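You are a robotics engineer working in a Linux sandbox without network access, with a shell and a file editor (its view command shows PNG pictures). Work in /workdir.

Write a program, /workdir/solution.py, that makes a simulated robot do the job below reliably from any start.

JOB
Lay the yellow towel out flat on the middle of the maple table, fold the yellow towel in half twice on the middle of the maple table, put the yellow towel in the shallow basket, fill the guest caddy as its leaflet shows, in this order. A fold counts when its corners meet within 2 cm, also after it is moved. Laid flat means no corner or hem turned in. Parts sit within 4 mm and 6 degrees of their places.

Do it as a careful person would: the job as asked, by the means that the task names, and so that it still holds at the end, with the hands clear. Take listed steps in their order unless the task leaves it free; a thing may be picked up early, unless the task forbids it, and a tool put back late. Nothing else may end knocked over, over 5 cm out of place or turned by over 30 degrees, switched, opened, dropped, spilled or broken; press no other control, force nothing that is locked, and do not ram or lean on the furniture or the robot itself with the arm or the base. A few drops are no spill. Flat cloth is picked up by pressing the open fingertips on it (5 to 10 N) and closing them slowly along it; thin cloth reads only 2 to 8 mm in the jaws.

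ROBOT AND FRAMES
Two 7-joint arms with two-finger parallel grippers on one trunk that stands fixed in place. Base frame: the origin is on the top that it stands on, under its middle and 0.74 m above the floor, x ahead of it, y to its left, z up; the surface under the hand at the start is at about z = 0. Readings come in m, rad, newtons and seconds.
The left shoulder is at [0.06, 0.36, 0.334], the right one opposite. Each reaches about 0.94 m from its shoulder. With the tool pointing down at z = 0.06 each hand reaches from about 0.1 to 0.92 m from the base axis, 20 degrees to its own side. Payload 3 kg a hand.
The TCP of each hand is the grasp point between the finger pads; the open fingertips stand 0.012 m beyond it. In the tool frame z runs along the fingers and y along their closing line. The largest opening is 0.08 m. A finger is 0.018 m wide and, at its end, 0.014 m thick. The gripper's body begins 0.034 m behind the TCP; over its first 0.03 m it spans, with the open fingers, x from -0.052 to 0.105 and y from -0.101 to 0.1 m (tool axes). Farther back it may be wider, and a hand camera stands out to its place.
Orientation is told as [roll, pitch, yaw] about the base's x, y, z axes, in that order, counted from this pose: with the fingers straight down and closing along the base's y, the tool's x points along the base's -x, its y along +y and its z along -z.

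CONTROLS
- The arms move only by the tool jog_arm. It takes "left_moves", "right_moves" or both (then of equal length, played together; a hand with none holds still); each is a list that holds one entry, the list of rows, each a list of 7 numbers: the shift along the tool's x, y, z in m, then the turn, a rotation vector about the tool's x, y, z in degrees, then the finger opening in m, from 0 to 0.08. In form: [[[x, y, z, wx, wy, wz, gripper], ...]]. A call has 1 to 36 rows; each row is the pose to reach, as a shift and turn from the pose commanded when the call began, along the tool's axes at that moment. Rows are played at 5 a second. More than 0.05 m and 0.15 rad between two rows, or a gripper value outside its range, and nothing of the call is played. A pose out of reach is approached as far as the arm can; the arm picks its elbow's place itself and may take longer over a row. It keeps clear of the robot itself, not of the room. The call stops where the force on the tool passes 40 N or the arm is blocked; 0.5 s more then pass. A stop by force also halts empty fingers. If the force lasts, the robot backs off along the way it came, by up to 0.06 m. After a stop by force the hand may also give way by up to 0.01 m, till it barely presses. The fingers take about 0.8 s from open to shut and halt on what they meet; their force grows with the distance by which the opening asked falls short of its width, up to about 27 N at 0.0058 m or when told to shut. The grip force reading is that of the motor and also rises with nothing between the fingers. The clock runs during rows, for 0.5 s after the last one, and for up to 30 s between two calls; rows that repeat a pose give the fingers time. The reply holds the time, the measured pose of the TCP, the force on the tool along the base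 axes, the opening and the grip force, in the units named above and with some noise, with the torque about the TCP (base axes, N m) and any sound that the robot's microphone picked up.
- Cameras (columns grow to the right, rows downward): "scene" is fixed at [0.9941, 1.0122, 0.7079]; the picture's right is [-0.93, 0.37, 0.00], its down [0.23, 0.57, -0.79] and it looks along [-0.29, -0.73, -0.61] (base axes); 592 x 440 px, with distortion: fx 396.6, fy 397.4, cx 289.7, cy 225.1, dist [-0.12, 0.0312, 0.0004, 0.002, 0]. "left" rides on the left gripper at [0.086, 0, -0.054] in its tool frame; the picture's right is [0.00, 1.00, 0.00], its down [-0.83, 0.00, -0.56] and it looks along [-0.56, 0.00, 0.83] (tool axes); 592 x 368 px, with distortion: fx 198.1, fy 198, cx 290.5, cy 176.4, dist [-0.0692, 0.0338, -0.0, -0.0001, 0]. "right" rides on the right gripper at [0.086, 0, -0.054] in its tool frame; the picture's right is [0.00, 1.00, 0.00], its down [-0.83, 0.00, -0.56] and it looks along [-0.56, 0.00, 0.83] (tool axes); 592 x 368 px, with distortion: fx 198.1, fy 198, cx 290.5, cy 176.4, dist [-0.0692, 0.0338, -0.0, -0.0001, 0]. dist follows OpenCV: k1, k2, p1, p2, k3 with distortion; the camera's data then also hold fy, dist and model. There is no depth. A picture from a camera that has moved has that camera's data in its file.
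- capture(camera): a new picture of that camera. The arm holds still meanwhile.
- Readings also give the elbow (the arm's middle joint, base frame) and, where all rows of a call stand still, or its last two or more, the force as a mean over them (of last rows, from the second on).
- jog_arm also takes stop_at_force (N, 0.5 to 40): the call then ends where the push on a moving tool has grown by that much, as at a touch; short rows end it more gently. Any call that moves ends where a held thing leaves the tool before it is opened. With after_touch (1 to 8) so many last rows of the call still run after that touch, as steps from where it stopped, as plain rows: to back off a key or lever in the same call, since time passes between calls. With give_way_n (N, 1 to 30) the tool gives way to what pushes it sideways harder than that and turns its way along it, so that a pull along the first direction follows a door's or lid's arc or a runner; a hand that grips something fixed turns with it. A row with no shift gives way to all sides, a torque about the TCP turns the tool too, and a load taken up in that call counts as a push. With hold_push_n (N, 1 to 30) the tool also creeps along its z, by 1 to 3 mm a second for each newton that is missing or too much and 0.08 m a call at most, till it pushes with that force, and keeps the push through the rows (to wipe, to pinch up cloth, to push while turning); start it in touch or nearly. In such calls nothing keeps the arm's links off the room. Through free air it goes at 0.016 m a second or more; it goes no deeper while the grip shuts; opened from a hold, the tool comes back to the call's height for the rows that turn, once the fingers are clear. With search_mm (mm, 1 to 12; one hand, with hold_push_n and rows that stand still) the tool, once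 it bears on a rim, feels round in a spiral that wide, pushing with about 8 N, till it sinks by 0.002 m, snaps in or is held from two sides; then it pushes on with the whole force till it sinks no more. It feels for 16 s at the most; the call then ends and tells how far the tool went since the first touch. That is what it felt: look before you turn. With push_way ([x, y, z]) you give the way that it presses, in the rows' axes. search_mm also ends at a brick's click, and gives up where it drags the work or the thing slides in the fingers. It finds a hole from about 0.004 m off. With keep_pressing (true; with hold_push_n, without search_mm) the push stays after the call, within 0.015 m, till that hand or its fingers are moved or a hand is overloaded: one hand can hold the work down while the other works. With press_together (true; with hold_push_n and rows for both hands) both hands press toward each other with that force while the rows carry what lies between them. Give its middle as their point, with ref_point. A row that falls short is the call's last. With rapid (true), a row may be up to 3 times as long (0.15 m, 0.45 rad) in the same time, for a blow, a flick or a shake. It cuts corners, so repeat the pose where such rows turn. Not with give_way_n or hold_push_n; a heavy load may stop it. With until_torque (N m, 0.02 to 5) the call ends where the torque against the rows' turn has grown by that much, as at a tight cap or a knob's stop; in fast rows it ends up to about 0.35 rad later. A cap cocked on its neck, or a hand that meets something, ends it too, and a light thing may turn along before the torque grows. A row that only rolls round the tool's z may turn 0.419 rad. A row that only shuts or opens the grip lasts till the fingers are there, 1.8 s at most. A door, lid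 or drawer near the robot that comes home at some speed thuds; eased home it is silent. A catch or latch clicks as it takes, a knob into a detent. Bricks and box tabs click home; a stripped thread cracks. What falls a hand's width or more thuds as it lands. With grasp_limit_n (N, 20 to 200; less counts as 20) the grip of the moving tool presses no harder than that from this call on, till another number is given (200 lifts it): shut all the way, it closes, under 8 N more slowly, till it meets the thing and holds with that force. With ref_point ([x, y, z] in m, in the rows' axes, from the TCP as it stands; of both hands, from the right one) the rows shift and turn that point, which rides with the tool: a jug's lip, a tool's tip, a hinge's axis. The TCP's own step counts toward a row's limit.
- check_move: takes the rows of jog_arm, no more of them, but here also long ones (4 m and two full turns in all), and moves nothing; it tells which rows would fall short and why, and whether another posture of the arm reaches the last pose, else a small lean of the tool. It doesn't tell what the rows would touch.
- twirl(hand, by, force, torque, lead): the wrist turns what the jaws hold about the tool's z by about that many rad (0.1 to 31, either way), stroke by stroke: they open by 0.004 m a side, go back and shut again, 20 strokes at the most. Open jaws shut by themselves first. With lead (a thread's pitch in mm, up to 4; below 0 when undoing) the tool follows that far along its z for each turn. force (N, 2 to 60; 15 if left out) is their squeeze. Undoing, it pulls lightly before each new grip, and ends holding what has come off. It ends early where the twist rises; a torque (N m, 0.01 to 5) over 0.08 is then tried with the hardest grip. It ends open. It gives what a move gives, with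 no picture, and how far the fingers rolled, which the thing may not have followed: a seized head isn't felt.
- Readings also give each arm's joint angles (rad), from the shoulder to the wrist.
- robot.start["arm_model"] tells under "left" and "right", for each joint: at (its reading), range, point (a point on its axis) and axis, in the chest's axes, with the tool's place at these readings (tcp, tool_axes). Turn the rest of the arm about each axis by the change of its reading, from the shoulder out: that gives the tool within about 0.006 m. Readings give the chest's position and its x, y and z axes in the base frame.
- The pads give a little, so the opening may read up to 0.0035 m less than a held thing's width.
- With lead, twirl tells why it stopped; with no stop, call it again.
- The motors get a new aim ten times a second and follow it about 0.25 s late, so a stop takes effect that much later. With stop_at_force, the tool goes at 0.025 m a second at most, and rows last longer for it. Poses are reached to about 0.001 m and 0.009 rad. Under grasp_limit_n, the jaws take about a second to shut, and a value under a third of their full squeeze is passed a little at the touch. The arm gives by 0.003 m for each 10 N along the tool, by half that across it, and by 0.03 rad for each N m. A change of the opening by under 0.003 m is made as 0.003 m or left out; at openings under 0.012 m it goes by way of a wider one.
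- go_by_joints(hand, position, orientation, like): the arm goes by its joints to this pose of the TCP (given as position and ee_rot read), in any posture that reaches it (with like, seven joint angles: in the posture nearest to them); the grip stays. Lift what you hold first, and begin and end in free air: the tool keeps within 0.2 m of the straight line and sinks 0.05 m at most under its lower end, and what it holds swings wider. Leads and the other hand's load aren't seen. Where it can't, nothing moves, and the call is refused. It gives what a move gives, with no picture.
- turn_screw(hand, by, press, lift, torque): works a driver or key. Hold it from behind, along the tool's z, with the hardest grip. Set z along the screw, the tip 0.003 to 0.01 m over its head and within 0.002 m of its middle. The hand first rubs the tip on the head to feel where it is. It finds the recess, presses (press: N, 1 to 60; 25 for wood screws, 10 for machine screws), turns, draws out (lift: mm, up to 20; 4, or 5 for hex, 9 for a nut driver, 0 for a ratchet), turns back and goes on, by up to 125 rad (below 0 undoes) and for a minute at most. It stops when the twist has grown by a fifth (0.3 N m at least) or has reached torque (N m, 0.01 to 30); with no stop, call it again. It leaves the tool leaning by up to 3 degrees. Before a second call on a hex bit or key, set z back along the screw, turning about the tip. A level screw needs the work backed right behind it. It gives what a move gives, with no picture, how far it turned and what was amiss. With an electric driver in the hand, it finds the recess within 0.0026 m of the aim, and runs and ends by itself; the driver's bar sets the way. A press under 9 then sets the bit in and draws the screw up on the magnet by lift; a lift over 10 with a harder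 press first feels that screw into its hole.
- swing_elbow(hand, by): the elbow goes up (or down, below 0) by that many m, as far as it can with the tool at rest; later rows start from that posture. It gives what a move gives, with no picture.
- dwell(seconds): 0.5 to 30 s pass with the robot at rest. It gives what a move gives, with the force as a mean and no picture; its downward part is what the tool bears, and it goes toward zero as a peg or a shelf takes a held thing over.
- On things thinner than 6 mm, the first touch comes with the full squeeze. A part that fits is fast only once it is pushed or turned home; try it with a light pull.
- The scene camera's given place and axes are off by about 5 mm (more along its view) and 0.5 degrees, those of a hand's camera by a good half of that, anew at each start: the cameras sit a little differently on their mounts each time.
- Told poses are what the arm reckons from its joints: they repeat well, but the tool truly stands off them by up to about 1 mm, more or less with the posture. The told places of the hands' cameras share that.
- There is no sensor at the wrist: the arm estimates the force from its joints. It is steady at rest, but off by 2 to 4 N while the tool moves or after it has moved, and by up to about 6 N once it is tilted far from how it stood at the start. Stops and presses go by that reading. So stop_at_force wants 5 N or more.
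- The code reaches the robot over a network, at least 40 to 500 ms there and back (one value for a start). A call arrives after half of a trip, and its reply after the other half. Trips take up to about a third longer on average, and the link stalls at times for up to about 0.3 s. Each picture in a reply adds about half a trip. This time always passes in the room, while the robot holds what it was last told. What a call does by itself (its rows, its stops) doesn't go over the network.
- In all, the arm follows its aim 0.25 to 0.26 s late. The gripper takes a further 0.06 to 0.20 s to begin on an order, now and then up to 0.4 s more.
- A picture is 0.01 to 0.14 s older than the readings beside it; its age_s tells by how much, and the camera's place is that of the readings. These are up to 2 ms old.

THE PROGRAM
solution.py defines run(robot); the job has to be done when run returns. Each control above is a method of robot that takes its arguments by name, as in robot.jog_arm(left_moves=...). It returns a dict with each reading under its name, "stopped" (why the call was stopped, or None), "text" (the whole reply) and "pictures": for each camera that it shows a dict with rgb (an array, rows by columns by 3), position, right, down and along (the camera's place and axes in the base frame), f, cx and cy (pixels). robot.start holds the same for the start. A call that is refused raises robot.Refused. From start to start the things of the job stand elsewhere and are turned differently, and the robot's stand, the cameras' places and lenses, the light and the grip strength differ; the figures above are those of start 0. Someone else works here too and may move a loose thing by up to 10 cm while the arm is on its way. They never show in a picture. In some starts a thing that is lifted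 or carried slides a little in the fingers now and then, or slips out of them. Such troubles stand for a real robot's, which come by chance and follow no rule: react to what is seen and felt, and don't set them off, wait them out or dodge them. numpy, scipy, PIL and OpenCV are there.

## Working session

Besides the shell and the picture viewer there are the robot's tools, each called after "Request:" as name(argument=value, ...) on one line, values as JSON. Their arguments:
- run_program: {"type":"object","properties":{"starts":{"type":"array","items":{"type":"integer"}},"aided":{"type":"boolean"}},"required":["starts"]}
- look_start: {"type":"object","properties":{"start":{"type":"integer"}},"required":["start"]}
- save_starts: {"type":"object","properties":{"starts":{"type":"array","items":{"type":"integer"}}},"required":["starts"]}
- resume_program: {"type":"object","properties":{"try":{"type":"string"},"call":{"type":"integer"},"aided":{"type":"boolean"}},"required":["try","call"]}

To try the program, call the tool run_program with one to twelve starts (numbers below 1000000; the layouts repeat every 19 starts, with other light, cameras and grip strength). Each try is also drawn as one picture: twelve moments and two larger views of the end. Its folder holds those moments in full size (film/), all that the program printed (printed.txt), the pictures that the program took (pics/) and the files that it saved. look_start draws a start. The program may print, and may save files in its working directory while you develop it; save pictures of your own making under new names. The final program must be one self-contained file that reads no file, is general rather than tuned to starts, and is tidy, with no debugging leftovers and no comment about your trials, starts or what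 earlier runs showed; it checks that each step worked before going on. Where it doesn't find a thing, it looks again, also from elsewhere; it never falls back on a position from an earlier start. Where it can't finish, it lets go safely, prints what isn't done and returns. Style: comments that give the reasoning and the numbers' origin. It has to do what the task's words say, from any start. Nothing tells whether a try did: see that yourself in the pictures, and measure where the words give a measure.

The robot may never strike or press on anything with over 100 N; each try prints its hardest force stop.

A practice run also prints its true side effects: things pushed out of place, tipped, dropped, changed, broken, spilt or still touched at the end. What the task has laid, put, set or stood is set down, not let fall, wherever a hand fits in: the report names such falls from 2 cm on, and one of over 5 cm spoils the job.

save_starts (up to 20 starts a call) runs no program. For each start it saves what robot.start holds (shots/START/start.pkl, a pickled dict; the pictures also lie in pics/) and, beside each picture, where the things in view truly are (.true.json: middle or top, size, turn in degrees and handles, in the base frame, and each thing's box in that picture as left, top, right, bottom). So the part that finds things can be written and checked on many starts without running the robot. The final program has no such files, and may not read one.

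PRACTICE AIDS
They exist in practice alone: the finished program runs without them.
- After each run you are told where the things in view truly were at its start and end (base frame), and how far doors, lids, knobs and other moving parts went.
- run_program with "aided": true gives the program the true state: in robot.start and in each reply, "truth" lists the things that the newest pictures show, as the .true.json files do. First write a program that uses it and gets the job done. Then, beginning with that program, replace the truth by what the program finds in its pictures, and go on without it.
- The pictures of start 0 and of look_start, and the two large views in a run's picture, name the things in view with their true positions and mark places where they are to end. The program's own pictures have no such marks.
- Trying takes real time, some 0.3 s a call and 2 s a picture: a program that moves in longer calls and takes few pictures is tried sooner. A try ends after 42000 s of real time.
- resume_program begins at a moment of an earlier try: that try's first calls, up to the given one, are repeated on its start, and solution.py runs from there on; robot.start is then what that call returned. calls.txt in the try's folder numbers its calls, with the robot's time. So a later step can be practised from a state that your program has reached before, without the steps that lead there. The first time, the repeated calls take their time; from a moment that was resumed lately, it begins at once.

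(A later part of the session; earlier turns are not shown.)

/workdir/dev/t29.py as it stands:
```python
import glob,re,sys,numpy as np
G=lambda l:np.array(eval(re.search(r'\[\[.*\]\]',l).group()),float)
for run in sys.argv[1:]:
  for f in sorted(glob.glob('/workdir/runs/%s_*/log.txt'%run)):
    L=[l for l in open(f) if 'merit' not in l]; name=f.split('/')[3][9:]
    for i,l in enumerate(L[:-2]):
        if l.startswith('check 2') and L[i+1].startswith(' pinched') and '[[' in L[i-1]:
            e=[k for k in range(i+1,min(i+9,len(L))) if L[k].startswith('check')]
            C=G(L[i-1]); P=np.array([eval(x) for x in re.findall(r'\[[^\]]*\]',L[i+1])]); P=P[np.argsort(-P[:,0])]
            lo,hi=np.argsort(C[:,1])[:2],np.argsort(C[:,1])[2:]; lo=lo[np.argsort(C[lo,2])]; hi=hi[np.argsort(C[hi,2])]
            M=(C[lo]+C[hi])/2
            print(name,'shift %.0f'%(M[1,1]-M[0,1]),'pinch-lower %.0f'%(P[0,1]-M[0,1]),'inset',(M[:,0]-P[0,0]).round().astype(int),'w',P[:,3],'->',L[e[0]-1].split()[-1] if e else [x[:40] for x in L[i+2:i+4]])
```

Request:
run_program(starts=[1001,1002,1003,1005,1006,1007,1008,1009,1011,1012,1013,1018], aided=true)

```text
start 1001: the program ran to its end; ended at 610 s after 350 calls; force stops 0; side effects: none; picture: runs/073_start1001/film.png
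truly, at the start (base frame, m): yellow towel middle [0.537, 0.179, 0.022], its own corners [[0.521, 0.118, 0.003], [0.447, 0.237, 0.004], [0.51, 0.242, 0.041], [0.593, 0.085, 0.003]], 29% lying open; middle of the maple table top [0.46, 0.18, 0.0], turned 90.0 degrees; towel basket top [0.546, 0.413, 0.008], turned 87.0 degrees; bamboo guest caddy middle [0.634, -0.148, 0.008], turned 111.0 degrees; mini shampoo middle [0.408, -0.092, 0.043], turned 90.0 degrees; mini lotion middle [0.408, -0.248, 0.043], turned 90.0 degrees; mini body wash middle [0.408, -0.142, 0.043], turned 90.0 degrees; votive candle middle [0.408, -0.195, 0.025], turned 90.0 degrees; round guest dish middle [0.478, -0.106, 0.015], turned 90.0 degrees; guest cup middle [0.478, -0.236, 0.039], turned 90.0 degrees; round guest soap middle [0.48, -0.173, 0.015], turned 90.0 degrees; shallow basket middle [0.546, 0.413, 0.023], turned 87.0 degrees; gray toiletry tray middle [0.445, -0.17, 0.007], turned 90.0 degrees; red t-shirt middle [0.347, -0.461, 0.036], its own corners (two of the hem, then the upper outer ends) [[0.426, -0.457, 0.005], [0.354, -0.465, 0.005], [0.298, -0.363, 0.005], [0.402, -0.538, 0.005]], the middle of its top edge [0.263, -0.438, 0.009], 20% lying open; guest caddy leaflet middle [0.202, -0.05, 0.133], turned 89.0 degrees; small wash tub middle [0.35, -0.452, 0.023], turned 90.0 degrees
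truly, at the end (base frame, m): yellow towel middle [0.548, 0.406, 0.021], its own corners [[0.442, 0.449, 0.011], [0.448, 0.466, 0.013], [0.447, 0.465, 0.019], [0.444, 0.462, 0.028]], 26% lying open; middle of the maple table top [0.46, 0.18, 0.0], turned 90.0 degrees; towel basket top [0.534, 0.411, 0.008], turned 87.0 degrees; bamboo guest caddy middle [0.629, -0.151, 0.008], turned 111.0 degrees; mini shampoo middle [0.626, -0.233, 0.044], turned 91.0 degrees; mini lotion middle [0.593, -0.148, 0.044], turned 100.0 degrees; mini body wash middle [0.609, -0.191, 0.044], turned 90.0 degrees; votive candle middle [0.575, -0.098, 0.026], turned 89.0 degrees; round guest dish middle [0.671, -0.186, 0.016], turned -15.0 degrees; guest cup middle [0.642, -0.108, 0.04], turned 90.0 degrees; round guest soap middle [0.67, -0.185, 0.03], turned 71.0 degrees; red t-shirt middle [0.347, -0.461, 0.036], its own corners (two of the hem, then the upper outer ends) [[0.426, -0.457, 0.005], [0.354, -0.465, 0.005], [0.298, -0.363, 0.005], [0.402, -0.538, 0.005]], the middle of its top edge [0.263, -0.438, 0.009], 20% lying open; small wash tub middle [0.35, -0.452, 0.023], turned 90.0 degrees; shallow basket middle [0.534, 0.411, 0.023], turned 87.0 degrees; small towel tub middle [0.478, 0.752, 0.023], turned 105.0 degrees
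Done: the towel lies folded in the basket and the caddy is filled.

start 1002: the program ran to its end; ended at 723 s after 409 calls; force stops 0; side effects: none; picture: runs/073_start1002/film.png
truly, at the start (base frame, m): yellow towel middle [0.537, 0.279, 0.022], its own corners [[0.521, 0.218, 0.003], [0.447, 0.337, 0.004], [0.51, 0.342, 0.041], [0.593, 0.185, 0.003]], 29% lying open; middle of the maple table top [0.46, 0.28, 0.0], turned 90.0 degrees; towel basket top [0.479, 0.561, 0.008], turned 94.0 degrees; bamboo guest caddy middle [0.636, -0.047, 0.008], turned 105.0 degrees; mini shampoo middle [0.41, -0.015, 0.043], turned 93.0 degrees; mini lotion middle [0.419, -0.171, 0.043], turned 93.0 degrees; mini body wash middle [0.413, -0.065, 0.043], turned 93.0 degrees; votive candle middle [0.416, -0.118, 0.025], turned 93.0 degrees; round guest dish middle [0.481, -0.025, 0.015], turned 93.0 degrees; guest cup middle [0.488, -0.155, 0.039], turned 93.0 degrees; round guest soap middle [0.486, -0.092, 0.015], turned 93.0 degrees; gray toiletry tray middle [0.451, -0.091, 0.007], turned 93.0 degrees; shallow basket middle [0.479, 0.561, 0.023], turned 94.0 degrees
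truly, at the end (base frame, m): yellow towel middle [0.473, 0.555, 0.02], its own corners [[0.377, 0.623, 0.011], [0.376, 0.605, 0.011], [0.369, 0.609, 0.029], [0.379, 0.623, 0.018]], 27% lying open; middle of the maple table top [0.46, 0.28, 0.0], turned 90.0 degrees; towel basket top [0.478, 0.566, 0.008], turned 92.0 degrees; bamboo guest caddy middle [0.632, -0.047, 0.008], turned 105.0 degrees; mini shampoo middle [0.621, -0.128, 0.044], turned 94.0 degrees; mini lotion middle [0.597, -0.04, 0.044], turned 103.0 degrees; mini body wash middle [0.609, -0.084, 0.044], turned 94.0 degrees; votive candle middle [0.584, 0.012, 0.026], turned 93.0 degrees; round guest dish middle [0.67, -0.086, 0.016], turned -57.0 degrees; guest cup middle [0.65, -0.005, 0.04], turned 93.0 degrees; round guest soap middle [0.672, -0.085, 0.03], turned 153.0 degrees; shallow basket middle [0.478, 0.566, 0.023], turned 92.0 degrees; red t-shirt middle [0.347, -0.361, 0.036], its own corners (two of the hem, then the upper outer ends) [[0.426, -0.357, 0.005], [0.354, -0.365, 0.005], [0.298, -0.263, 0.005], [0.402, -0.438, 0.005]], the middle of its top edge [0.263, -0.338, 0.009], 20% lying open; small wash tub middle [0.35, -0.352, 0.023], turned 90.0 degrees
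Done: the towel lies folded in the basket and the caddy is filled.

start 1003: the program ran to its end; ended at 592 s after 362 calls; force stops 0; side effects: none; picture: runs/073_start1003/film.png
truly, at the start (base frame, m): yellow towel middle [0.537, -0.121, 0.022], its own corners [[0.521, -0.182, 0.003], [0.447, -0.063, 0.004], [0.51, -0.058, 0.041], [0.593, -0.215, 0.003]], 29% lying open; middle of the maple table top [0.46, -0.12, 0.0], turned 90.0 degrees; towel basket top [0.512, 0.164, 0.008], turned 80.0 degrees; bamboo guest caddy middle [0.65, -0.441, 0.008], turned 85.0 degrees; mini shampoo middle [0.408, -0.402, 0.043], turned 99.0 degrees; mini lotion middle [0.431, -0.556, 0.043], turned 99.0 degrees; mini body wash middle [0.415, -0.451, 0.043], turned 99.0 degrees; votive candle middle [0.423, -0.504, 0.025], turned 99.0 degrees; round guest dish middle [0.479, -0.405, 0.015], turned 99.0 degrees; guest cup middle [0.499, -0.534, 0.039], turned 99.0 degrees; round guest soap middle [0.491, -0.471, 0.015], turned 99.0 degrees; gray toiletry tray middle [0.456, -0.473, 0.007], turned 99.0 degrees; guest caddy leaflet middle [0.235, -0.405, 0.133], turned 89.0 degrees; shallow basket middle [0.512, 0.164, 0.023], turned 80.0 degrees; red t-shirt middle [0.347, -0.761, 0.036], its own corners (two of the hem, then the upper outer ends) [[0.426, -0.757, 0.005], [0.354, -0.765, 0.005], [0.298, -0.663, 0.005], [0.402, -0.838, 0.005]], the middle of its top edge [0.263, -0.738, 0.009], 20% lying open; small wash tub middle [0.35, -0.752, 0.023], turned 90.0 degrees
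truly, at the end (base frame, m): yellow towel middle [0.514, 0.18, 0.02], its own corners [[0.409, 0.13, 0.016], [0.418, 0.134, 0.011], [0.402, 0.129, 0.027], [0.412, 0.126, 0.021]], 26% lying open; middle of the maple table top [0.46, -0.12, 0.0], turned 90.0 degrees; towel basket top [0.513, 0.166, 0.008], turned 83.0 degrees; bamboo guest caddy middle [0.648, -0.445, 0.008], turned 85.0 degrees; mini shampoo middle [0.609, -0.517, 0.044], turned 99.0 degrees; mini lotion middle [0.617, -0.425, 0.044], turned 98.0 degrees; mini body wash middle [0.613, -0.472, 0.044], turned 99.0 degrees; votive candle middle [0.623, -0.373, 0.026], turned 98.0 degrees; round guest dish middle [0.67, -0.494, 0.016], turned 9.0 degrees; guest cup middle [0.68, -0.411, 0.04], turned 98.0 degrees; round guest soap middle [0.67, -0.495, 0.03], turned 48.0 degrees; guest caddy leaflet middle [0.235, -0.405, 0.133], turned 89.0 degrees; gray toiletry tray middle [0.456, -0.473, 0.007], turned 99.0 degrees; small towel tub middle [0.327, 0.529, 0.023], turned 91.0 degrees; red t-shirt middle [0.347, -0.761, 0.036], its own corners (two of the hem, then the upper outer ends) [[0.426, -0.757, 0.005], [0.354, -0.765, 0.005], [0.298, -0.663, 0.005], [0.402, -0.838, 0.005]], the middle of its top edge [0.263, -0.738, 0.009], 20% lying open; small wash tub middle [0.35, -0.752, 0.023], turned 90.0 degrees
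Done: the towel lies folded in the basket and the caddy is filled.

start 1005: the program ran to its end; ended at 659 s after 416 calls; force stops 0; side effects: none; picture: runs/073_start1005/film.png
truly, at the start (base frame, m): yellow towel middle [0.536, 0.177, 0.024], its own corners [[0.521, 0.118, 0.003], [0.449, 0.24, 0.003], [0.503, 0.226, 0.052], [0.592, 0.084, 0.003]], 27% lying open; middle of the maple table top [0.46, 0.18, 0.0], turned 90.0 degrees; towel basket top [0.504, 0.428, 0.008], turned 61.0 degrees; bamboo guest caddy middle [0.637, -0.166, 0.008], turned 92.0 degrees; mini shampoo middle [0.422, -0.095, 0.043], turned 88.0 degrees; mini lotion middle [0.417, -0.251, 0.043], turned 88.0 degrees; mini body wash middle [0.421, -0.145, 0.043], turned 88.0 degrees; votive candle middle [0.419, -0.198, 0.025], turned 88.0 degrees; round guest dish middle [0.492, -0.111, 0.015], turned 88.0 degrees; guest cup middle [0.487, -0.241, 0.039], turned 88.0 degrees; round guest soap middle [0.491, -0.178, 0.015], turned 88.0 degrees; shallow basket middle [0.504, 0.428, 0.023], turned 61.0 degrees; gray toiletry tray middle [0.457, -0.174, 0.007], turned 88.0 degrees; guest caddy leaflet middle [0.226, -0.044, 0.133], turned 82.0 degrees; red t-shirt middle [0.347, -0.461, 0.036], its own corners (two of the hem, then the upper outer ends) [[0.426, -0.457, 0.005], [0.354, -0.465, 0.005], [0.298, -0.363, 0.005], [0.402, -0.538, 0.005]], the middle of its top edge [0.263, -0.438, 0.009], 20% lying open; small wash tub middle [0.35, -0.452, 0.023], turned 90.0 degrees
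truly, at the end (base frame, m): yellow towel middle [0.503, 0.438, 0.021], its own corners [[0.553, 0.336, 0.011], [0.552, 0.331, 0.016], [0.553, 0.33, 0.022], [0.562, 0.341, 0.029]], 26% lying open; middle of the maple table top [0.46, 0.18, 0.0], turned 90.0 degrees; towel basket top [0.496, 0.425, 0.008], turned 63.0 degrees; bamboo guest caddy middle [0.638, -0.169, 0.008], turned 93.0 degrees; mini shampoo middle [0.609, -0.245, 0.044], turned 89.0 degrees; mini lotion middle [0.605, -0.154, 0.044], turned 88.0 degrees; mini body wash middle [0.607, -0.2, 0.044], turned 88.0 degrees; votive candle middle [0.602, -0.101, 0.026], turned 89.0 degrees; round guest dish middle [0.666, -0.215, 0.016], turned -12.0 degrees; guest cup middle [0.664, -0.131, 0.04], turned 89.0 degrees; round guest soap middle [0.667, -0.215, 0.03], turned 58.0 degrees; red t-shirt middle [0.347, -0.461, 0.036], its own corners (two of the hem, then the upper outer ends) [[0.426, -0.457, 0.005], [0.354, -0.465, 0.005], [0.298, -0.363, 0.005], [0.402, -0.538, 0.005]], the middle of its top edge [0.263, -0.438, 0.009], 20% lying open; small wash tub middle [0.35, -0.452, 0.023], turned 90.0 degrees; shallow basket middle [0.496, 0.425, 0.023], turned 63.0 degrees
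Trouble: a layer of the towel was left behind.
Done: the towel lies folded in the basket and the caddy is filled.

start 1006: the program ran to its end; ended at 900 s after 462 calls; force stops 0; side effects: towel basket was pushed out of place; picture: runs/073_start1006/film.png
truly, at the start (base frame, m): yellow towel middle [0.537, 0.179, 0.022], its own corners [[0.521, 0.118, 0.003], [0.447, 0.237, 0.004], [0.51, 0.242, 0.041], [0.593, 0.085, 0.003]], 29% lying open; middle of the maple table top [0.46, 0.18, 0.0], turned 90.0 degrees; towel basket top [0.511, 0.521, 0.008], turned 78.0 degrees; bamboo guest caddy middle [0.628, -0.178, 0.008], turned -102.0 degrees; mini shampoo middle [0.408, -0.092, 0.043], turned 90.0 degrees; mini lotion middle [0.408, -0.248, 0.043], turned 90.0 degrees; mini body wash middle [0.408, -0.142, 0.043], turned 90.0 degrees; votive candle middle [0.408, -0.195, 0.025], turned 90.0 degrees; round guest dish middle [0.478, -0.106, 0.015], turned 90.0 degrees; guest cup middle [0.478, -0.236, 0.039], turned 90.0 degrees; round guest soap middle [0.48, -0.173, 0.015], turned 90.0 degrees; gray toiletry tray middle [0.445, -0.17, 0.007], turned 90.0 degrees; shallow basket middle [0.511, 0.521, 0.023], turned 78.0 degrees
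truly, at the end (base frame, m): yellow towel middle [0.59, 0.197, 0.003], its own corners [[0.723, 0.404, 0.003], [0.718, -0.013, 0.003], [0.449, -0.002, 0.004], [0.452, 0.396, 0.003]], 100% lying open; middle of the maple table top [0.46, 0.18, 0.0], turned 90.0 degrees; towel basket top [0.281, 0.509, 0.008], turned 2.0 degrees; bamboo guest caddy middle [0.628, -0.178, 0.008], turned -102.0 degrees; mini shampoo middle [0.408, -0.092, 0.043], turned 90.0 degrees; mini lotion middle [0.408, -0.248, 0.043], turned 90.0 degrees; mini body wash middle [0.408, -0.142, 0.043], turned 90.0 degrees; votive candle middle [0.408, -0.195, 0.025], turned 90.0 degrees; round guest dish middle [0.478, -0.106, 0.015], turned 90.0 degrees; guest cup middle [0.478, -0.236, 0.039], turned 90.0 degrees; round guest soap middle [0.48, -0.173, 0.015], turned 90.0 degrees; gray toiletry tray middle [0.445, -0.17, 0.007], turned 90.0 degrees; shallow basket middle [0.281, 0.509, 0.023], turned 2.0 degrees; guest caddy leaflet middle [0.194, -0.04, 0.133], turned 89.0 degrees
Trouble: a layer of the towel was left behind.
Trouble: the towel's corners no longer meet.
Trouble: the towel's corners no longer meet.
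Trouble: the towel's corners no longer meet.
TIME UP

start 1007: the program ran to its end; ended at 902 s after 457 calls; force stops 0; side effects: towel basket was pushed out of place; fingertip towel is still touched; picture: runs/073_start1007/film.png
truly, at the start (base frame, m): yellow towel middle [0.537, 0.179, 0.022], its own corners [[0.521, 0.118, 0.003], [0.447, 0.237, 0.004], [0.51, 0.242, 0.041], [0.593, 0.085, 0.003]], 29% lying open; middle of the maple table top [0.46, 0.18, 0.0], turned 90.0 degrees; towel basket top [0.507, 0.483, 0.008], turned 110.0 degrees; bamboo guest caddy middle [0.648, -0.106, 0.008], turned -94.0 degrees; mini shampoo middle [0.406, -0.099, 0.043], turned 91.0 degrees; mini lotion middle [0.408, -0.255, 0.043], turned 91.0 degrees; mini body wash middle [0.406, -0.149, 0.043], turned 91.0 degrees; votive candle middle [0.407, -0.202, 0.025], turned 91.0 degrees; round guest dish middle [0.476, -0.112, 0.015], turned 91.0 degrees; guest cup middle [0.478, -0.242, 0.039], turned 91.0 degrees; round guest soap middle [0.479, -0.179, 0.015], turned 91.0 degrees; shallow basket middle [0.507, 0.483, 0.023], turned 110.0 degrees; gray toiletry tray middle [0.444, -0.177, 0.007], turned 91.0 degrees; red t-shirt middle [0.347, -0.461, 0.036], its own corners (two of the hem, then the upper outer ends) [[0.426, -0.457, 0.005], [0.354, -0.465, 0.005], [0.298, -0.363, 0.005], [0.402, -0.538, 0.005]], the middle of its top edge [0.263, -0.438, 0.009], 20% lying open; small wash tub middle [0.35, -0.452, 0.023], turned 90.0 degrees
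truly, at the end (base frame, m): yellow towel middle [0.482, 0.355, 0.023], its own corners [[0.601, 0.386, 0.021], [0.565, 0.42, 0.016], [0.566, 0.422, 0.021], [0.558, 0.432, 0.029]], 23% lying open; middle of the maple table top [0.46, 0.18, 0.0], turned 90.0 degrees; towel basket top [0.476, 0.358, 0.008], turned -25.0 degrees; bamboo guest caddy middle [0.648, -0.106, 0.008], turned -94.0 degrees; mini shampoo middle [0.406, -0.099, 0.043], turned 91.0 degrees; mini lotion middle [0.408, -0.255, 0.043], turned 91.0 degrees; mini body wash middle [0.406, -0.149, 0.043], turned 91.0 degrees; votive candle middle [0.407, -0.202, 0.025], turned 91.0 degrees; round guest dish middle [0.476, -0.112, 0.015], turned 91.0 degrees; guest cup middle [0.478, -0.242, 0.039], turned 91.0 degrees; round guest soap middle [0.479, -0.179, 0.015], turned 91.0 degrees; shallow basket middle [0.476, 0.358, 0.023], turned -25.0 degrees; small towel tub middle [0.312, 0.791, 0.023], turned 102.0 degrees; steamer hull middle [0.375, 0.188, -0.326], turned 90.0 degrees; guest caddy leaflet middle [0.193, -0.07, 0.133], turned 99.0 degrees
Trouble: the towel's corners no longer meet.
Trouble: the towel's corners no longer meet.
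Trouble: the towel's corners no longer meet.
TIME UP

start 1008: the program ran to its end; ended at 861 s after 464 calls; force stops 0; side effects: none; picture: runs/073_start1008/film.png
truly, at the start (base frame, m): yellow towel middle [0.537, 0.279, 0.022], its own corners [[0.521, 0.218, 0.003], [0.447, 0.337, 0.004], [0.51, 0.342, 0.041], [0.593, 0.185, 0.003]], 29% lying open; middle of the maple table top [0.46, 0.28, 0.0], turned 90.0 degrees; towel basket top [0.512, 0.521, 0.008], turned 81.0 degrees; bamboo guest caddy middle [0.651, 0.011, 0.008], turned 82.0 degrees; mini shampoo middle [0.433, -0.015, 0.043], turned 78.0 degrees; mini lotion middle [0.401, -0.168, 0.043], turned 78.0 degrees; mini body wash middle [0.423, -0.064, 0.043], turned 78.0 degrees; votive candle middle [0.412, -0.116, 0.025], turned 78.0 degrees; round guest dish middle [0.498, -0.043, 0.015], turned 78.0 degrees; guest cup middle [0.472, -0.17, 0.039], turned 78.0 degrees; round guest soap middle [0.487, -0.109, 0.015], turned 78.0 degrees; shallow basket middle [0.512, 0.521, 0.023], turned 81.0 degrees; gray toiletry tray middle [0.453, -0.099, 0.007], turned 78.0 degrees
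truly, at the end (base frame, m): yellow towel middle [0.498, 0.506, 0.021], its own corners [[0.41, 0.588, 0.025], [0.426, 0.598, 0.017], [0.423, 0.596, 0.011], [0.433, 0.536, 0.011]], 27% lying open; middle of the maple table top [0.46, 0.28, 0.0], turned 90.0 degrees; towel basket top [0.501, 0.523, 0.008], turned 78.0 degrees; bamboo guest caddy middle [0.653, 0.01, 0.008], turned 82.0 degrees; mini shampoo middle [0.61, -0.06, 0.044], turned 78.0 degrees; mini lotion middle [0.623, 0.031, 0.044], turned 78.0 degrees; mini body wash middle [0.616, -0.014, 0.044], turned 79.0 degrees; votive candle middle [0.631, 0.084, 0.026], turned 129.0 degrees; round guest dish middle [0.672, -0.041, 0.016], turned 99.0 degrees; guest cup middle [0.686, 0.042, 0.04], turned 78.0 degrees; round guest soap middle [0.673, -0.04, 0.03], turned 38.0 degrees; shallow basket middle [0.501, 0.523, 0.023], turned 78.0 degrees; red t-shirt middle [0.347, -0.361, 0.036], its own corners (two of the hem, then the upper outer ends) [[0.426, -0.357, 0.005], [0.354, -0.365, 0.005], [0.298, -0.263, 0.005], [0.402, -0.438, 0.005]], the middle of its top edge [0.263, -0.338, 0.009], 20% lying open; small wash tub middle [0.35, -0.352, 0.023], turned 90.0 degrees
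Trouble: a finger landed on the caddy.
Done: the towel lies folded in the basket and the caddy is filled.

start 1009: the program ran to its end; ended at 793 s after 448 calls; force stops 0; side effects: none; picture: runs/073_start1009/film.png
truly, at the start (base frame, m): yellow towel middle [0.537, 0.279, 0.022], its own corners [[0.521, 0.218, 0.003], [0.447, 0.337, 0.004], [0.51, 0.342, 0.041], [0.593, 0.185, 0.003]], 29% lying open; middle of the maple table top [0.46, 0.28, 0.0], turned 90.0 degrees; towel basket top [0.494, 0.623, 0.008], turned 108.0 degrees; bamboo guest caddy middle [0.632, -0.13, 0.008], turned -99.0 degrees; mini shampoo middle [0.415, 0.006, 0.043], turned 90.0 degrees; mini lotion middle [0.415, -0.15, 0.043], turned 90.0 degrees; mini body wash middle [0.415, -0.044, 0.043], turned 90.0 degrees; votive candle middle [0.415, -0.097, 0.025], turned 90.0 degrees; round guest dish middle [0.485, -0.008, 0.015], turned 90.0 degrees; guest cup middle [0.485, -0.138, 0.039], turned 90.0 degrees; round guest soap middle [0.487, -0.075, 0.015], turned 90.0 degrees; gray toiletry tray middle [0.452, -0.072, 0.007], turned 90.0 degrees; shallow basket middle [0.494, 0.623, 0.023], turned 108.0 degrees; guest caddy leaflet middle [0.216, 0.035, 0.133], turned 98.0 degrees; red t-shirt middle [0.347, -0.361, 0.036], its own corners (two of the hem, then the upper outer ends) [[0.426, -0.357, 0.005], [0.354, -0.365, 0.005], [0.298, -0.263, 0.005], [0.402, -0.438, 0.005]], the middle of its top edge [0.263, -0.338, 0.009], 20% lying open; small wash tub middle [0.35, -0.352, 0.023], turned 90.0 degrees
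truly, at the end (base frame, m): yellow towel middle [0.49, 0.606, 0.02], its own corners [[0.382, 0.632, 0.011], [0.383, 0.654, 0.011], [0.379, 0.653, 0.016], [0.375, 0.639, 0.027]], 27% lying open; middle of the maple table top [0.46, 0.28, 0.0], turned 90.0 degrees; towel basket top [0.482, 0.619, 0.008], turned 104.0 degrees; bamboo guest caddy middle [0.632, -0.13, 0.008], turned -99.0 degrees; mini shampoo middle [0.65, 0.052, 0.015], turned 170.0 degrees; mini lotion middle [0.415, -0.15, 0.043], turned 90.0 degrees; mini body wash middle [0.415, -0.044, 0.043], turned 90.0 degrees; votive candle middle [0.415, -0.097, 0.025], turned 90.0 degrees; round guest dish middle [0.485, -0.008, 0.015], turned 90.0 degrees; guest cup middle [0.485, -0.138, 0.039], turned 90.0 degrees; round guest soap middle [0.487, -0.075, 0.015], turned 90.0 degrees; shallow basket middle [0.482, 0.619, 0.023], turned 104.0 degrees; red t-shirt middle [0.347, -0.361, 0.036], its own corners (two of the hem, then the upper outer ends) [[0.426, -0.357, 0.005], [0.354, -0.365, 0.005], [0.298, -0.263, 0.005], [0.402, -0.438, 0.005]], the middle of its top edge [0.263, -0.338, 0.009], 20% lying open; small wash tub middle [0.35, -0.352, 0.023], turned 90.0 degrees
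Trouble: a layer of the towel was left behind.
Trouble: stopped in row 5 (right hand): the held thing left the tool; the commanded pose is now the measured one.
Trouble: the shampoo does not stand where it should.
Trouble: the shampoo does not stand where it should.
Trouble: the fingers did not close on the shampoo.
Trouble: the shampoo does not stand where it should.
Trouble: the shampoo does not stand anywhere in sight.
Giving up, as the shampoo does not stand anywhere in sight.  Not done: fill the guest caddy.

start 1011: the program ran to its end; ended at 901 s after 552 calls; force stops 0; side effects: fingertip towel on the floor; towel basket was pushed out of place; picture: runs/073_start1011/film.png
truly, at the start (base frame, m): yellow towel middle [0.537, 0.229, 0.022], its own corners [[0.521, 0.168, 0.003], [0.447, 0.287, 0.004], [0.51, 0.292, 0.041], [0.593, 0.135, 0.003]], 29% lying open; middle of the maple table top [0.46, 0.23, 0.0], turned 90.0 degrees; towel basket top [0.522, 0.573, 0.008], turned 80.0 degrees; bamboo guest caddy middle [0.633, -0.095, 0.008], turned 95.0 degrees; mini shampoo middle [0.404, -0.067, 0.043], turned 96.0 degrees; mini lotion middle [0.421, -0.222, 0.043], turned 96.0 degrees; mini body wash middle [0.41, -0.117, 0.043], turned 96.0 degrees; votive candle middle [0.415, -0.169, 0.025], turned 96.0 degrees; round guest dish middle [0.475, -0.073, 0.015], turned 96.0 degrees; guest cup middle [0.49, -0.202, 0.039], turned 96.0 degrees; round guest soap middle [0.485, -0.14, 0.015], turned 96.0 degrees; gray toiletry tray middle [0.45, -0.14, 0.007], turned 96.0 degrees; shallow basket middle [0.522, 0.573, 0.023], turned 80.0 degrees; red t-shirt middle [0.347, -0.411, 0.036], its own corners (two of the hem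, then the upper outer ends) [[0.426, -0.407, 0.005], [0.354, -0.415, 0.005], [0.298, -0.313, 0.005], [0.402, -0.488, 0.005]], the middle of its top edge [0.263, -0.388, 0.009], 20% lying open; small wash tub middle [0.35, -0.402, 0.023], turned 90.0 degrees; guest caddy leaflet middle [0.217, -0.022, 0.133], turned 92.0 degrees
truly, at the end (base frame, m): yellow towel middle [0.765, 0.294, -0.724], its own corners [[0.694, 0.196, -0.737], [0.897, 0.18, -0.737], [0.788, 0.417, -0.72], [0.782, 0.437, -0.737]], 34% lying open; middle of the maple table top [0.46, 0.23, 0.0], turned 90.0 degrees; towel basket top [0.265, 0.568, 0.008], turned 178.0 degrees; bamboo guest caddy middle [0.633, -0.095, 0.008], turned 95.0 degrees; mini shampoo middle [0.404, -0.067, 0.043], turned 96.0 degrees; mini lotion middle [0.421, -0.222, 0.043], turned 96.0 degrees; mini body wash middle [0.41, -0.117, 0.043], turned 96.0 degrees; votive candle middle [0.415, -0.169, 0.025], turned 96.0 degrees; round guest dish middle [0.475, -0.073, 0.015], turned 96.0 degrees; guest cup middle [0.49, -0.202, 0.039], turned 96.0 degrees; round guest soap middle [0.485, -0.14, 0.015], turned 96.0 degrees; gray toiletry tray middle [0.45, -0.14, 0.007], turned 96.0 degrees; red t-shirt middle [0.347, -0.411, 0.036], its own corners (two of the hem, then the upper outer ends) [[0.426, -0.407, 0.005], [0.354, -0.415, 0.005], [0.298, -0.313, 0.005], [0.402, -0.488, 0.005]], the middle of its top edge [0.263, -0.388, 0.009], 20% lying open; small wash tub middle [0.35, -0.402, 0.023], turned 90.0 degrees; guest caddy leaflet middle [0.217, -0.022, 0.133], turned 92.0 degrees
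Trouble: the towel's corners no longer meet.
Trouble: the towel's corners no longer meet.
Trouble: the towel's corners no longer meet.
Trouble: a pinch came up empty.
Trouble: stopped in row 3 (left hand): the held thing left the tool; the commanded pose is now the measured one.
Trouble: a pinch came up empty.
Trouble: the towel is not to be seen.
Trouble: the towel is not to be seen.
Trouble: the towel is not to be seen.
Trouble: the towel is not to be seen.
Trouble: the towel is not to be seen.
Trouble: the towel is not to be seen.
Trouble: the towel is not to be seen.
Trouble: the towel is not to be seen.
Trouble: the towel is not to be seen.
Trouble: the towel is not to be seen.
Trouble: the towel is not to be seen.
Trouble: the towel is not to be seen.
Trouble: the towel is not to be seen.
TIME UP

start 1012: the program ran to its end; ended at 908 s after 492 calls; force stops 0; side effects: towel basket was pushed out of place; fingertip towel is still touched; picture: runs/073_start1012/film.png
truly, at the start (base frame, m): yellow towel middle [0.537, 0.329, 0.022], its own corners [[0.521, 0.268, 0.003], [0.447, 0.387, 0.004], [0.51, 0.392, 0.041], [0.593, 0.235, 0.003]], 29% lying open; middle of the maple table top [0.46, 0.33, 0.0], turned 90.0 degrees; towel basket top [0.484, 0.58, 0.008], turned 95.0 degrees; bamboo guest caddy middle [0.635, 0.047, 0.008], turned -103.0 degrees; mini shampoo middle [0.402, 0.048, 0.043], turned 95.0 degrees; mini lotion middle [0.414, -0.107, 0.043], turned 95.0 degrees; mini body wash middle [0.406, -0.002, 0.043], turned 95.0 degrees; votive candle middle [0.41, -0.055, 0.025], turned 95.0 degrees; round guest dish middle [0.473, 0.04, 0.015], turned 95.0 degrees; guest cup middle [0.483, -0.09, 0.039], turned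 95.0 degrees; round guest soap middle [0.48, -0.027, 0.015], turned 95.0 degrees; gray toiletry tray middle [0.445, -0.027, 0.007], turned 95.0 degrees; shallow basket middle [0.484, 0.58, 0.023], turned 95.0 degrees; guest caddy leaflet middle [0.198, 0.057, 0.133], turned 85.0 degrees; red t-shirt middle [0.347, -0.311, 0.036], its own corners (two of the hem, then the upper outer ends) [[0.426, -0.307, 0.005], [0.354, -0.315, 0.005], [0.298, -0.213, 0.005], [0.402, -0.388, 0.005]], the middle of its top edge [0.263, -0.288, 0.009], 20% lying open; small wash tub middle [0.35, -0.302, 0.023], turned 90.0 degrees
truly, at the end (base frame, m): yellow towel middle [0.597, 0.323, 0.004], its own corners [[0.732, 0.514, 0.005], [0.737, 0.138, 0.003], [0.46, 0.136, 0.003], [0.454, 0.506, 0.006]], 91% lying open; middle of the maple table top [0.46, 0.33, 0.0], turned 90.0 degrees; towel basket top [0.226, 0.595, 0.008], turned 2.0 degrees; bamboo guest caddy middle [0.635, -0.061, 0.008], turned -102.0 degrees; mini shampoo middle [0.402, 0.048, 0.043], turned 95.0 degrees; mini lotion middle [0.414, -0.107, 0.043], turned 95.0 degrees; mini body wash middle [0.406, -0.002, 0.043], turned 95.0 degrees; votive candle middle [0.41, -0.055, 0.025], turned 95.0 degrees; round guest dish middle [0.473, 0.04, 0.015], turned 95.0 degrees; guest cup middle [0.483, -0.09, 0.039], turned 95.0 degrees; round guest soap middle [0.48, -0.027, 0.015], turned 95.0 degrees; gray toiletry tray middle [0.445, -0.027, 0.007], turned 95.0 degrees; shallow basket middle [0.226, 0.595, 0.023], turned 2.0 degrees; guest caddy leaflet middle [0.198, 0.057, 0.133], turned 85.0 degrees
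Trouble: the towel slid out of the fingers.
Trouble: the towel's corners no longer meet.
Trouble: the towel's corners no longer meet.
Trouble: the towel's corners no longer meet.
Trouble: a pinch came up empty.
TIME UP

start 1013: the program ran to its end; ended at 789 s after 462 calls; force stops 0; side effects: none; picture: runs/073_start1013/film.png
truly, at the start (base frame, m): yellow towel middle [0.537, 0.079, 0.022], its own corners [[0.521, 0.018, 0.003], [0.447, 0.137, 0.004], [0.51, 0.142, 0.041], [0.593, -0.015, 0.003]], 29% lying open; middle of the maple table top [0.46, 0.08, 0.0], turned 90.0 degrees; towel basket top [0.529, 0.389, 0.008], turned 107.0 degrees; bamboo guest caddy middle [0.64, -0.317, 0.008], turned -95.0 degrees; mini shampoo middle [0.408, -0.192, 0.043], turned 90.0 degrees; mini lotion middle [0.408, -0.348, 0.043], turned 90.0 degrees; mini body wash middle [0.408, -0.242, 0.043], turned 90.0 degrees; votive candle middle [0.408, -0.295, 0.025], turned 90.0 degrees; round guest dish middle [0.478, -0.206, 0.015], turned 90.0 degrees; guest cup middle [0.478, -0.336, 0.039], turned 90.0 degrees; round guest soap middle [0.48, -0.273, 0.015], turned 90.0 degrees; gray toiletry tray middle [0.445, -0.27, 0.007], turned 90.0 degrees; guest caddy leaflet middle [0.247, -0.148, 0.133], turned 87.0 degrees; shallow basket middle [0.529, 0.389, 0.023], turned 107.0 degrees; red t-shirt middle [0.347, -0.561, 0.036], its own corners (two of the hem, then the upper outer ends) [[0.426, -0.557, 0.005], [0.354, -0.565, 0.005], [0.298, -0.463, 0.005], [0.402, -0.638, 0.005]], the middle of its top edge [0.263, -0.538, 0.009], 20% lying open
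truly, at the end (base frame, m): yellow towel middle [0.528, 0.394, 0.021], its own corners [[0.642, 0.371, 0.028], [0.635, 0.354, 0.022], [0.635, 0.356, 0.014], [0.637, 0.365, 0.011]], 25% lying open; middle of the maple table top [0.46, 0.08, 0.0], turned 90.0 degrees; towel basket top [0.53, 0.386, 0.008], turned 109.0 degrees; bamboo guest caddy middle [0.638, -0.322, 0.008], turned -94.0 degrees; mini shampoo middle [0.676, -0.247, 0.044], turned 91.0 degrees; mini lotion middle [0.671, -0.339, 0.044], turned 91.0 degrees; mini body wash middle [0.674, -0.293, 0.044], turned 80.0 degrees; votive candle middle [0.666, -0.393, 0.026], turned 60.0 degrees; round guest dish middle [0.616, -0.272, 0.016], turned 100.0 degrees; guest cup middle [0.607, -0.355, 0.04], turned 90.0 degrees; round guest soap middle [0.617, -0.272, 0.03], turned 110.0 degrees; red t-shirt middle [0.347, -0.561, 0.036], its own corners (two of the hem, then the upper outer ends) [[0.426, -0.557, 0.005], [0.354, -0.565, 0.005], [0.298, -0.463, 0.005], [0.402, -0.638, 0.005]], the middle of its top edge [0.263, -0.538, 0.009], 20% lying open; small wash tub middle [0.35, -0.552, 0.023], turned 90.0 degrees; shallow basket middle [0.53, 0.386, 0.023], turned 109.0 degrees; small towel tub middle [0.281, 0.68, 0.023], turned 91.0 degrees; gray toiletry tray middle [0.445, -0.27, 0.007], turned 90.0 degrees
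Trouble: a pinch came up empty.
Done: the towel lies folded in the basket and the caddy is filled.

start 1018: the program ran to its end; ended at 902 s after 413 calls; force stops 0; side effects: towel basket was pushed out of place; fingertip towel is still touched; picture: runs/073_start1018/film.png
truly, at the start (base frame, m): yellow towel middle [0.537, 0.279, 0.022], its own corners [[0.521, 0.218, 0.003], [0.447, 0.337, 0.004], [0.51, 0.342, 0.041], [0.593, 0.185, 0.003]], 29% lying open; middle of the maple table top [0.46, 0.28, 0.0], turned 90.0 degrees; towel basket top [0.489, 0.637, 0.008], turned 93.0 degrees; bamboo guest caddy middle [0.644, -0.125, 0.008], turned 87.0 degrees; mini shampoo middle [0.403, -0.013, 0.043], turned 95.0 degrees; mini lotion middle [0.418, -0.168, 0.043], turned 95.0 degrees; mini body wash middle [0.408, -0.062, 0.043], turned 95.0 degrees; votive candle middle [0.413, -0.115, 0.025], turned 95.0 degrees; round guest dish middle [0.474, -0.02, 0.015], turned 95.0 degrees; guest cup middle [0.486, -0.149, 0.039], turned 95.0 degrees; round guest soap middle [0.482, -0.086, 0.015], turned 95.0 degrees; gray toiletry tray middle [0.447, -0.087, 0.007], turned 95.0 degrees; guest caddy leaflet middle [0.215, 0.01, 0.133], turned 98.0 degrees; shallow basket middle [0.489, 0.637, 0.023], turned 93.0 degrees
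truly, at the end (base frame, m): yellow towel middle [0.54, 0.068, 0.365], its own corners [[0.506, 0.048, 0.129], [0.516, 0.114, 0.419], [0.565, 0.133, 0.565], [0.59, 0.04, 0.19]], 10% lying open; middle of the maple table top [0.46, 0.28, 0.0], turned 90.0 degrees; towel basket top [0.222, 0.613, 0.008], turned 2.0 degrees; bamboo guest caddy middle [0.644, -0.125, 0.008], turned 87.0 degrees; mini shampoo middle [0.403, -0.013, 0.043], turned 95.0 degrees; mini lotion middle [0.418, -0.168, 0.043], turned 95.0 degrees; mini body wash middle [0.408, -0.062, 0.043], turned 95.0 degrees; votive candle middle [0.413, -0.115, 0.025], turned 95.0 degrees; round guest dish middle [0.474, -0.02, 0.015], turned 95.0 degrees; guest cup middle [0.486, -0.149, 0.039], turned 95.0 degrees; round guest soap middle [0.482, -0.086, 0.015], turned 95.0 degrees; gray toiletry tray middle [0.447, -0.087, 0.007], turned 95.0 degrees; red t-shirt middle [0.347, -0.361, 0.036], its own corners (two of the hem, then the upper outer ends) [[0.426, -0.357, 0.005], [0.354, -0.365, 0.005], [0.298, -0.263, 0.005], [0.402, -0.438, 0.005]], the middle of its top edge [0.263, -0.338, 0.009], 20% lying open; small wash tub middle [0.35, -0.352, 0.023], turned 90.0 degrees; guest caddy leaflet middle [0.215, 0.01, 0.133], turned 98.0 degrees
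Trouble: stopped in row 3 (left hand): the held thing left the tool; the commanded pose is now the measured one.
Trouble: a pinch came up empty.
Trouble: a pinch came up empty.
Trouble: the towel slid out of the fingers.
Trouble: a layer of the towel was left behind.
Trouble: the towel's corners no longer meet.
Trouble: the towel's corners no longer meet.
Trouble: the towel's corners no longer meet.
TIME UP
```

```bash
cd /workdir; grep "^S \|^smooth" runs/073_*/log.txt | sed 's/runs.073_start//; s/.log.txt//; s/| in .*tcp/|/' | grep -v "S pinch" | awk -F: '{ if ($2 ~ /^S pat|^smooth/) {c[$1]++; if (c[$1]>3) next} else c[$1]=0; print }' | cut -c1-135; python3 dev/t29.py 073
```

```text
1001:S start out -16  -4   4   1 | along   7   1  -1   5 | z   3   5   9  19 | gap 21 | 302.8 w 40.0 46.1 open 0.28 t=318
1001:S hang  out -10  -3   3  11 | along   5  -1   1  -2 | z  77  59  64  73 | gap 22 | 143.6 w 16.7 17.8 open 0.12 t=336
1001:S down  out -18   0   0  -5 | along   6   0   0  -1 | z  11  13  19  35 | gap 19 | 37.8 w 17.1 16.9 open 0.18 t=342
1001:S open  out -19   0   0  -3 | along   5   0   0   1 | z  11  12  18  28 | gap 20 | 115.0 w 80.0 80.0 open 0.24 t=347
1001:smooth [2.0,-3.5] 8.07 [18.1,-1.0]
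1002:S start out -16  -2   2  -6 | along   4   0   0  12 | z   3   7  12  20 | gap 18 | 303.1 w 40.1 46.4 open 0.28 t=411
1002:S hang  out -18  -3   3  15 | along  -5   1  -1  11 | z  62  56  63  84 | gap 37 | 144.5 w 18.5 16.8 open 0.11 t=431
1002:S down  out -18   0   0 -16 | along   2   1  -1   9 | z  11  13  19  35 | gap 19 | 39.4 w 18.2 16.6 open 0.17 t=437
1002:S open  out -18   0   0 -14 | along   3   1  -1   9 | z  11  11  18  29 | gap 19 | 116.4 w 79.6 80.0 open 0.23 t=442
1002:smooth [5.6,-23.2] 14.58 [-2.8,-5.1]
1002:S pat   out -18   0   0 -14 | along   2   1  -1   9 | z  11  11  18  29 | gap 18 | 116.0 w 80.0 46.0 open 0.27 t=488
1002:smooth [2.8,1.9] 13.53 [-2.4,-14.4]
1003:S start out -12  -3   3   1 | along  -1   0   0   7 | z   3   7  13  19 | gap 16 | 302.5 w 40.0 46.4 open 0.28 t=299
1003:S hang  out -13  -2   2  14 | along  -5   0   0  12 | z  66  69  74  84 | gap 33 | 142.8 w 16.8 17.7 open 0.11 t=322
1003:S down  out  -7  -2   2  -1 | along  -7   2  -2   9 | z  11  17  22  30 | gap 17 | 40.0 w 16.8 17.1 open 0.16 t=327
1003:S open  out  -8  -2   2   0 | along  -7   1  -1   8 | z  11  16  21  27 | gap 17 | 117.5 w 79.5 80.0 open 0.24 t=332
1003:smooth [2.0,-13.6] 13.4 [-2.8,12.9]
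1003:S pat   out  -7  -2   2   0 | along  -7   2  -2   9 | z  11  16  21  27 | gap 17 | 116.3 w 80.0 46.1 open 0.26 t=373
1003:smooth [-0.301,-1.924] 8.015 [-1.6,15.7]
1005:S start out -12  -2   2  -6 | along   1   1  -1   1 | z   3   7  12  20 | gap 14 | 302.6 w 40.0 46.4 open 0.27 t=368
1005:S hang  out -12  -6   6  15 | along  -1  -1   1   2 | z  52  58  64  83 | gap 27 | 143.3 w 16.0 16.6 open 0.10 t=382
1005:S down  out  -5   1  -1 -15 | along  -3  -1   1   3 | z  11  16  22  31 | gap 16 | 39.4 w 16.0 16.6 open 0.16 t=388
1005:S open  out  -5   0   0 -13 | along  -3  -1   1   4 | z  11  16  22  28 | gap 14 | 116.2 w 79.7 80.0 open 0.23 t=393
1005:smooth [7.7,-14.0] 20.03 [13.5,11.0]
1005:S pat   out  -5   0   0 -13 | along  -3  -1   1   2 | z  11  16  22  29 | gap 13 | 116.1 w 80.0 45.8 open 0.25 t=438
1005:smooth [5.5,-10.1] 10.91 [14.1,13.0]
1006:S start out -18  -2   2  -3 | along   2  -1   1   6 | z   3   7  13  20 | gap 20 | 302.4 w 39.9 46.2 open 0.27 t=350
1006:S hang  out -16  -3   3  11 | along  -7  -1   1  13 | z  52  52  54  78 | gap 33 | 142.7 w 13.9 15.1 open 0.10 t=367
1006:S down  out  -8  -2   2 -16 | along  -5   1  -1   8 | z  11  17  23  28 | gap 20 | 39.6 w 13.7 14.6 open 0.17 t=373
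1006:S open  out  -7  -1   1 -11 | along  -5   1  -1   9 | z  11  17  23  27 | gap 16 | 117.7 w 79.7 79.7 open 0.23 t=378
1006:smooth [7.1,-23.5] 11.42 [-0.3,-7.8]
1006:S pat   out  -8  -1   1 -12 | along  -5   1  -1   9 | z  11  17  23  27 | gap 16 | 115.9 w 79.9 45.6 open 0.24 t=426
1006:smooth [7.1,-18.4] 11.26 [-0.2,-7.8]
1007:S start out -16   0   0   1 | along   6   0   0   8 | z   3   3   9  16 | gap 18 | 302.9 w 40.3 45.8 open 0.28 t=318
1007:S hang  out -12  -5   5  26 | along   8   0   0   5 | z  50  53  61  77 | gap 38 | 144.6 w 17.2 16.1 open 0.11 t=337
1007:S down  out   1   2  -2 -10 | along   9   1  -1   4 | z  11  17  23  30 | gap 13 | 40.2 w 17.2 15.9 open 0.18 t=343
1007:S open  out   0   2  -2  -9 | along   9   1  -1   4 | z  11  17  23  30 | gap 11 | 117.2 w 80.0 80.0 open 0.22 t=348
1007:smooth [2.8,-32.3] 24.28 [3.7,-1.7]
1007:S pat   out  -1   1  -1 -10 | along  10   1  -1   4 | z  11  16  22  30 | gap 12 | 118.4 w 79.8 45.9 open 0.23 t=402
1007:smooth [2.5,-30.0] 21.8 [3.0,-1.0]
1007:S start out -18  -2   2  -1 | along   7   0   0   8 | z   3   3   8  17 | gap 21 | 302.5 w 40.3 45.6 open 0.28 t=874
1007:S hang  out  -5  -3   3  25 | along  13  -1   1   4 | z  53  49  57  76 | gap 31 | 143.3 w 15.3 16.3 open 0.12 t=892
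1007:S down  out  46   0   0 -10 | along -18  -1   1   7 | z  24  16  21  28 | gap 62 | 40.0 w 15.5 16.3 open 0.21 t=898
1008:S start out -13  -3   3  -2 | along   4  -1   1   9 | z   3   5  11  17 | gap 16 | 303.2 w 40.3 45.8 open 0.28 t=485
1008:S hang  out -29  -4   4  21 | along  -2   1  -1  17 | z  64  59  66  88 | gap 53 | 145.6 w 16.8 17.3 open 0.12 t=506
1008:S down  out -56  -1   1 -12 | along -19   1  -1  14 | z   9  11  24  31 | gap 60 | 40.1 w 16.6 17.0 open 0.16 t=512
1008:S open  out -56  -1   1 -11 | along -20   1  -1  13 | z  11  11  17  26 | gap 60 | 116.1 w 79.9 79.4 open 0.25 t=517
1008:smooth [6.7,-13.1] 8.622 [5.8,-18.0]
1008:S pat   out -58  -1   1 -12 | along -22   1  -1  12 | z  11  11  17  25 | gap 62 | 115.7 w 79.9 45.6 open 0.27 t=565
1008:smooth [4.5,-1.4] 11.98 [4.3,-22.3]
1009:S start out -20  -1   1  -5 | along   5  -3   3   9 | z   3   4   9  20 | gap 21 | 303.7 w 39.5 46.0 open 0.27 t=552
1009:S hang  out -10  -4   4  33 | along   5  -3   3   9 | z  65  54  60  82 | gap 43 | 144.2 w 17.9 17.5 open 0.10 t=570
1009:S down  out -22   0   0 -15 | along   3  -2   2   9 | z  11  11  16  30 | gap 22 | 39.1 w 17.9 16.7 open 0.17 t=575
1009:S open  out -21   0   0 -12 | along   3  -2   2   8 | z  11  11  16  27 | gap 21 | 116.2 w 79.8 80.2 open 0.27 t=580
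1009:smooth [3.4,5.7] 16.38 [12.0,-13.0]
1011:S start out -12  -8   8   7 | along   5   1  -1   6 | z   3   7   9  18 | gap 21 | 303.0 w 39.5 45.8 open 0.27 t=317
1011:S hang  out -11  -4   4  28 | along   1   0   0   0 | z  48  61  56  70 | gap 40 | 143.2 w 15.7 15.7 open 0.12 t=332
1011:S down  out  21  -6   6   3 | along  -2   0   0   0 | z  13  17  22  34 | gap 28 | 39.2 w 15.7 15.4 open 0.19 t=338
1011:S open  out  21  -5   5   5 | along  -2   0   0   3 | z  12  16  21  30 | gap 26 | 116.3 w 80.1 79.8 open 0.25 t=343
1011:smooth [5.3,-15.7] 11.45 [3.2,2.7]
1011:S pat   out  21  -6   6   5 | along   1   0   0   3 | z  12  16  21  30 | gap 27 | 117.0 w 79.4 45.8 open 0.25 t=383
1011:smooth [5.3,-15.3] 9.242 [2.6,2.6]
1012:S start out -14  -4   4  -2 | along   3  -1   1   7 | z   3   6  10  19 | gap 18 | 302.2 w 39.9 46.5 open 0.26 t=516
1012:S hang  out -19  -3   3  20 | along   2   0   0  11 | z  54  59  63  89 | gap 40 | 142.7 w 18.1 18.4 open 0.11 t=530
1012:S down  out  -2  -1   1 -16 | along   2  -1   1  13 | z  11  17  22  30 | gap 21 | 38.1 w 17.8 18.4 open 0.17 t=536
1012:S open  out  -2  -2   2 -14 | along   2  -1   1  11 | z  11  17  22  28 | gap 19 | 116.9 w 80.0 80.0 open 0.23 t=541
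1012:smooth [9.6,-22.4] 14.62 [7.0,-0.5]
1012:S pat   out  -2  -1   1 -14 | along   2  -1   1  11 | z  11  17  22  28 | gap 18 | 118.9 w 80.0 46.0 open 0.24 t=584
1012:smooth [8.8,-21.5] 14 [6.8,-0.4]
1013:S start out -13  -3   3  -1 | along   4   1  -1   6 | z   3   6  12  19 | gap 16 | 302.8 w 40.1 46.5 open 0.28 t=483
1013:S hang  out -10  -4   4  12 | along   0   0   0  13 | z  53  54  59  83 | gap 25 | 142.6 w 17.1 16.8 open 0.11 t=498
1013:S down  out  -7   0   0 -19 | along   4   0   0  13 | z  11  15  22  30 | gap 23 | 38.1 w 16.7 16.5 open 0.17 t=504
1013:S open  out  -7  -1   1 -14 | along   4   0   0  12 | z  11  15  22  28 | gap 19 | 115.6 w 80.0 80.0 open 0.23 t=509
1013:smooth [5.2,-22.5] 15.11 [-0.5,3.1]
1013:S pat   out  -8   0   0 -14 | along   3   0   0  10 | z  11  15  22  28 | gap 18 | 116.0 w 79.5 46.0 open 0.25 t=557
1013:smooth [3.2,-12.4] 14.97 [-0.8,5.8]
1018:S start out -28   0   0  -2 | along  11  -1   1   8 | z   3   3  10  15 | gap 30 | 303.2 w 40.0 46.4 open 0.27 t=587
1018:S hang  out -14  -3   3   8 | along   9   0   0  13 | z  77  58  62  83 | gap 23 | 145.2 w 19.4 18.7 open 0.11 t=607
1018:S down  out -25   0   0 -14 | along   7   0   0  11 | z  11  13  22  30 | gap 26 | 39.1 w 19.4 18.4 open 0.17 t=613
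1018:S open  out -25   0   0 -12 | along   7  -1   1  11 | z  11  12  20  25 | gap 26 | 121.8 w 79.9 79.6 open 0.20 t=619
1018:smooth [7.2,-35.1] 11.66 [-2.2,-2.4]
1018:S pat   out -25   0   0 -13 | along   6   0   0  11 | z  11  12  20  25 | gap 26 | 116.1 w 79.9 45.7 open 0.22 t=672
1018:smooth [6.6,-23.8] 12.02 [-2.5,-3.5]
1001 shift 0 pinch-lower -2 inset [14 18] w [9.2 8.5] -> 21
1002 shift 1 pinch-lower -2 inset [11 17] w [8.9 8.6] -> 18
1003 shift -0 pinch-lower -0 inset [16 21] w [8.4 7.8] -> 16
1005 shift 4 pinch-lower 0 inset [15 17] w [10.6  7.7] -> [4,6]
1005 shift 4 pinch-lower -0 inset [14 17] w [9. 9.] -> 14
1006 shift -2 pinch-lower -3 inset [16 19] w [6.7 8.1] -> [6,-3]
1006 shift -2 pinch-lower -6 inset [16 19] w [9.7 8.8] -> 20
1007 shift -1 pinch-lower -1 inset [14 20] w [9.4 8.8] -> 18
1007 shift -2 pinch-lower -2 inset [14 19] w [9.2 8.5] -> 21
1008 shift -1 pinch-lower -1 inset [15 19] w [8.9 8.9] -> 16
1009 shift 2 pinch-lower 2 inset [15 18] w [6.5 8.7] -> [4,2]
1009 shift 2 pinch-lower 3 inset [17 21] w [8.7 9.1] -> 21
1011 shift -1 pinch-lower -0 inset [15 19] w [8.8 8. ] -> 21
1012 shift -1 pinch-lower -3 inset [12 14] w [9.2 8.5] -> 18
1013 shift 2 pinch-lower 1 inset [14 20] w [8.3 9.4] -> 16
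1018 shift -2 pinch-lower -2 inset [17 20] w [6.8 8.6] -> [5,-3]
1018 shift -2 pinch-lower -1 inset [17 21] w [13.  10.1] -> 30
```

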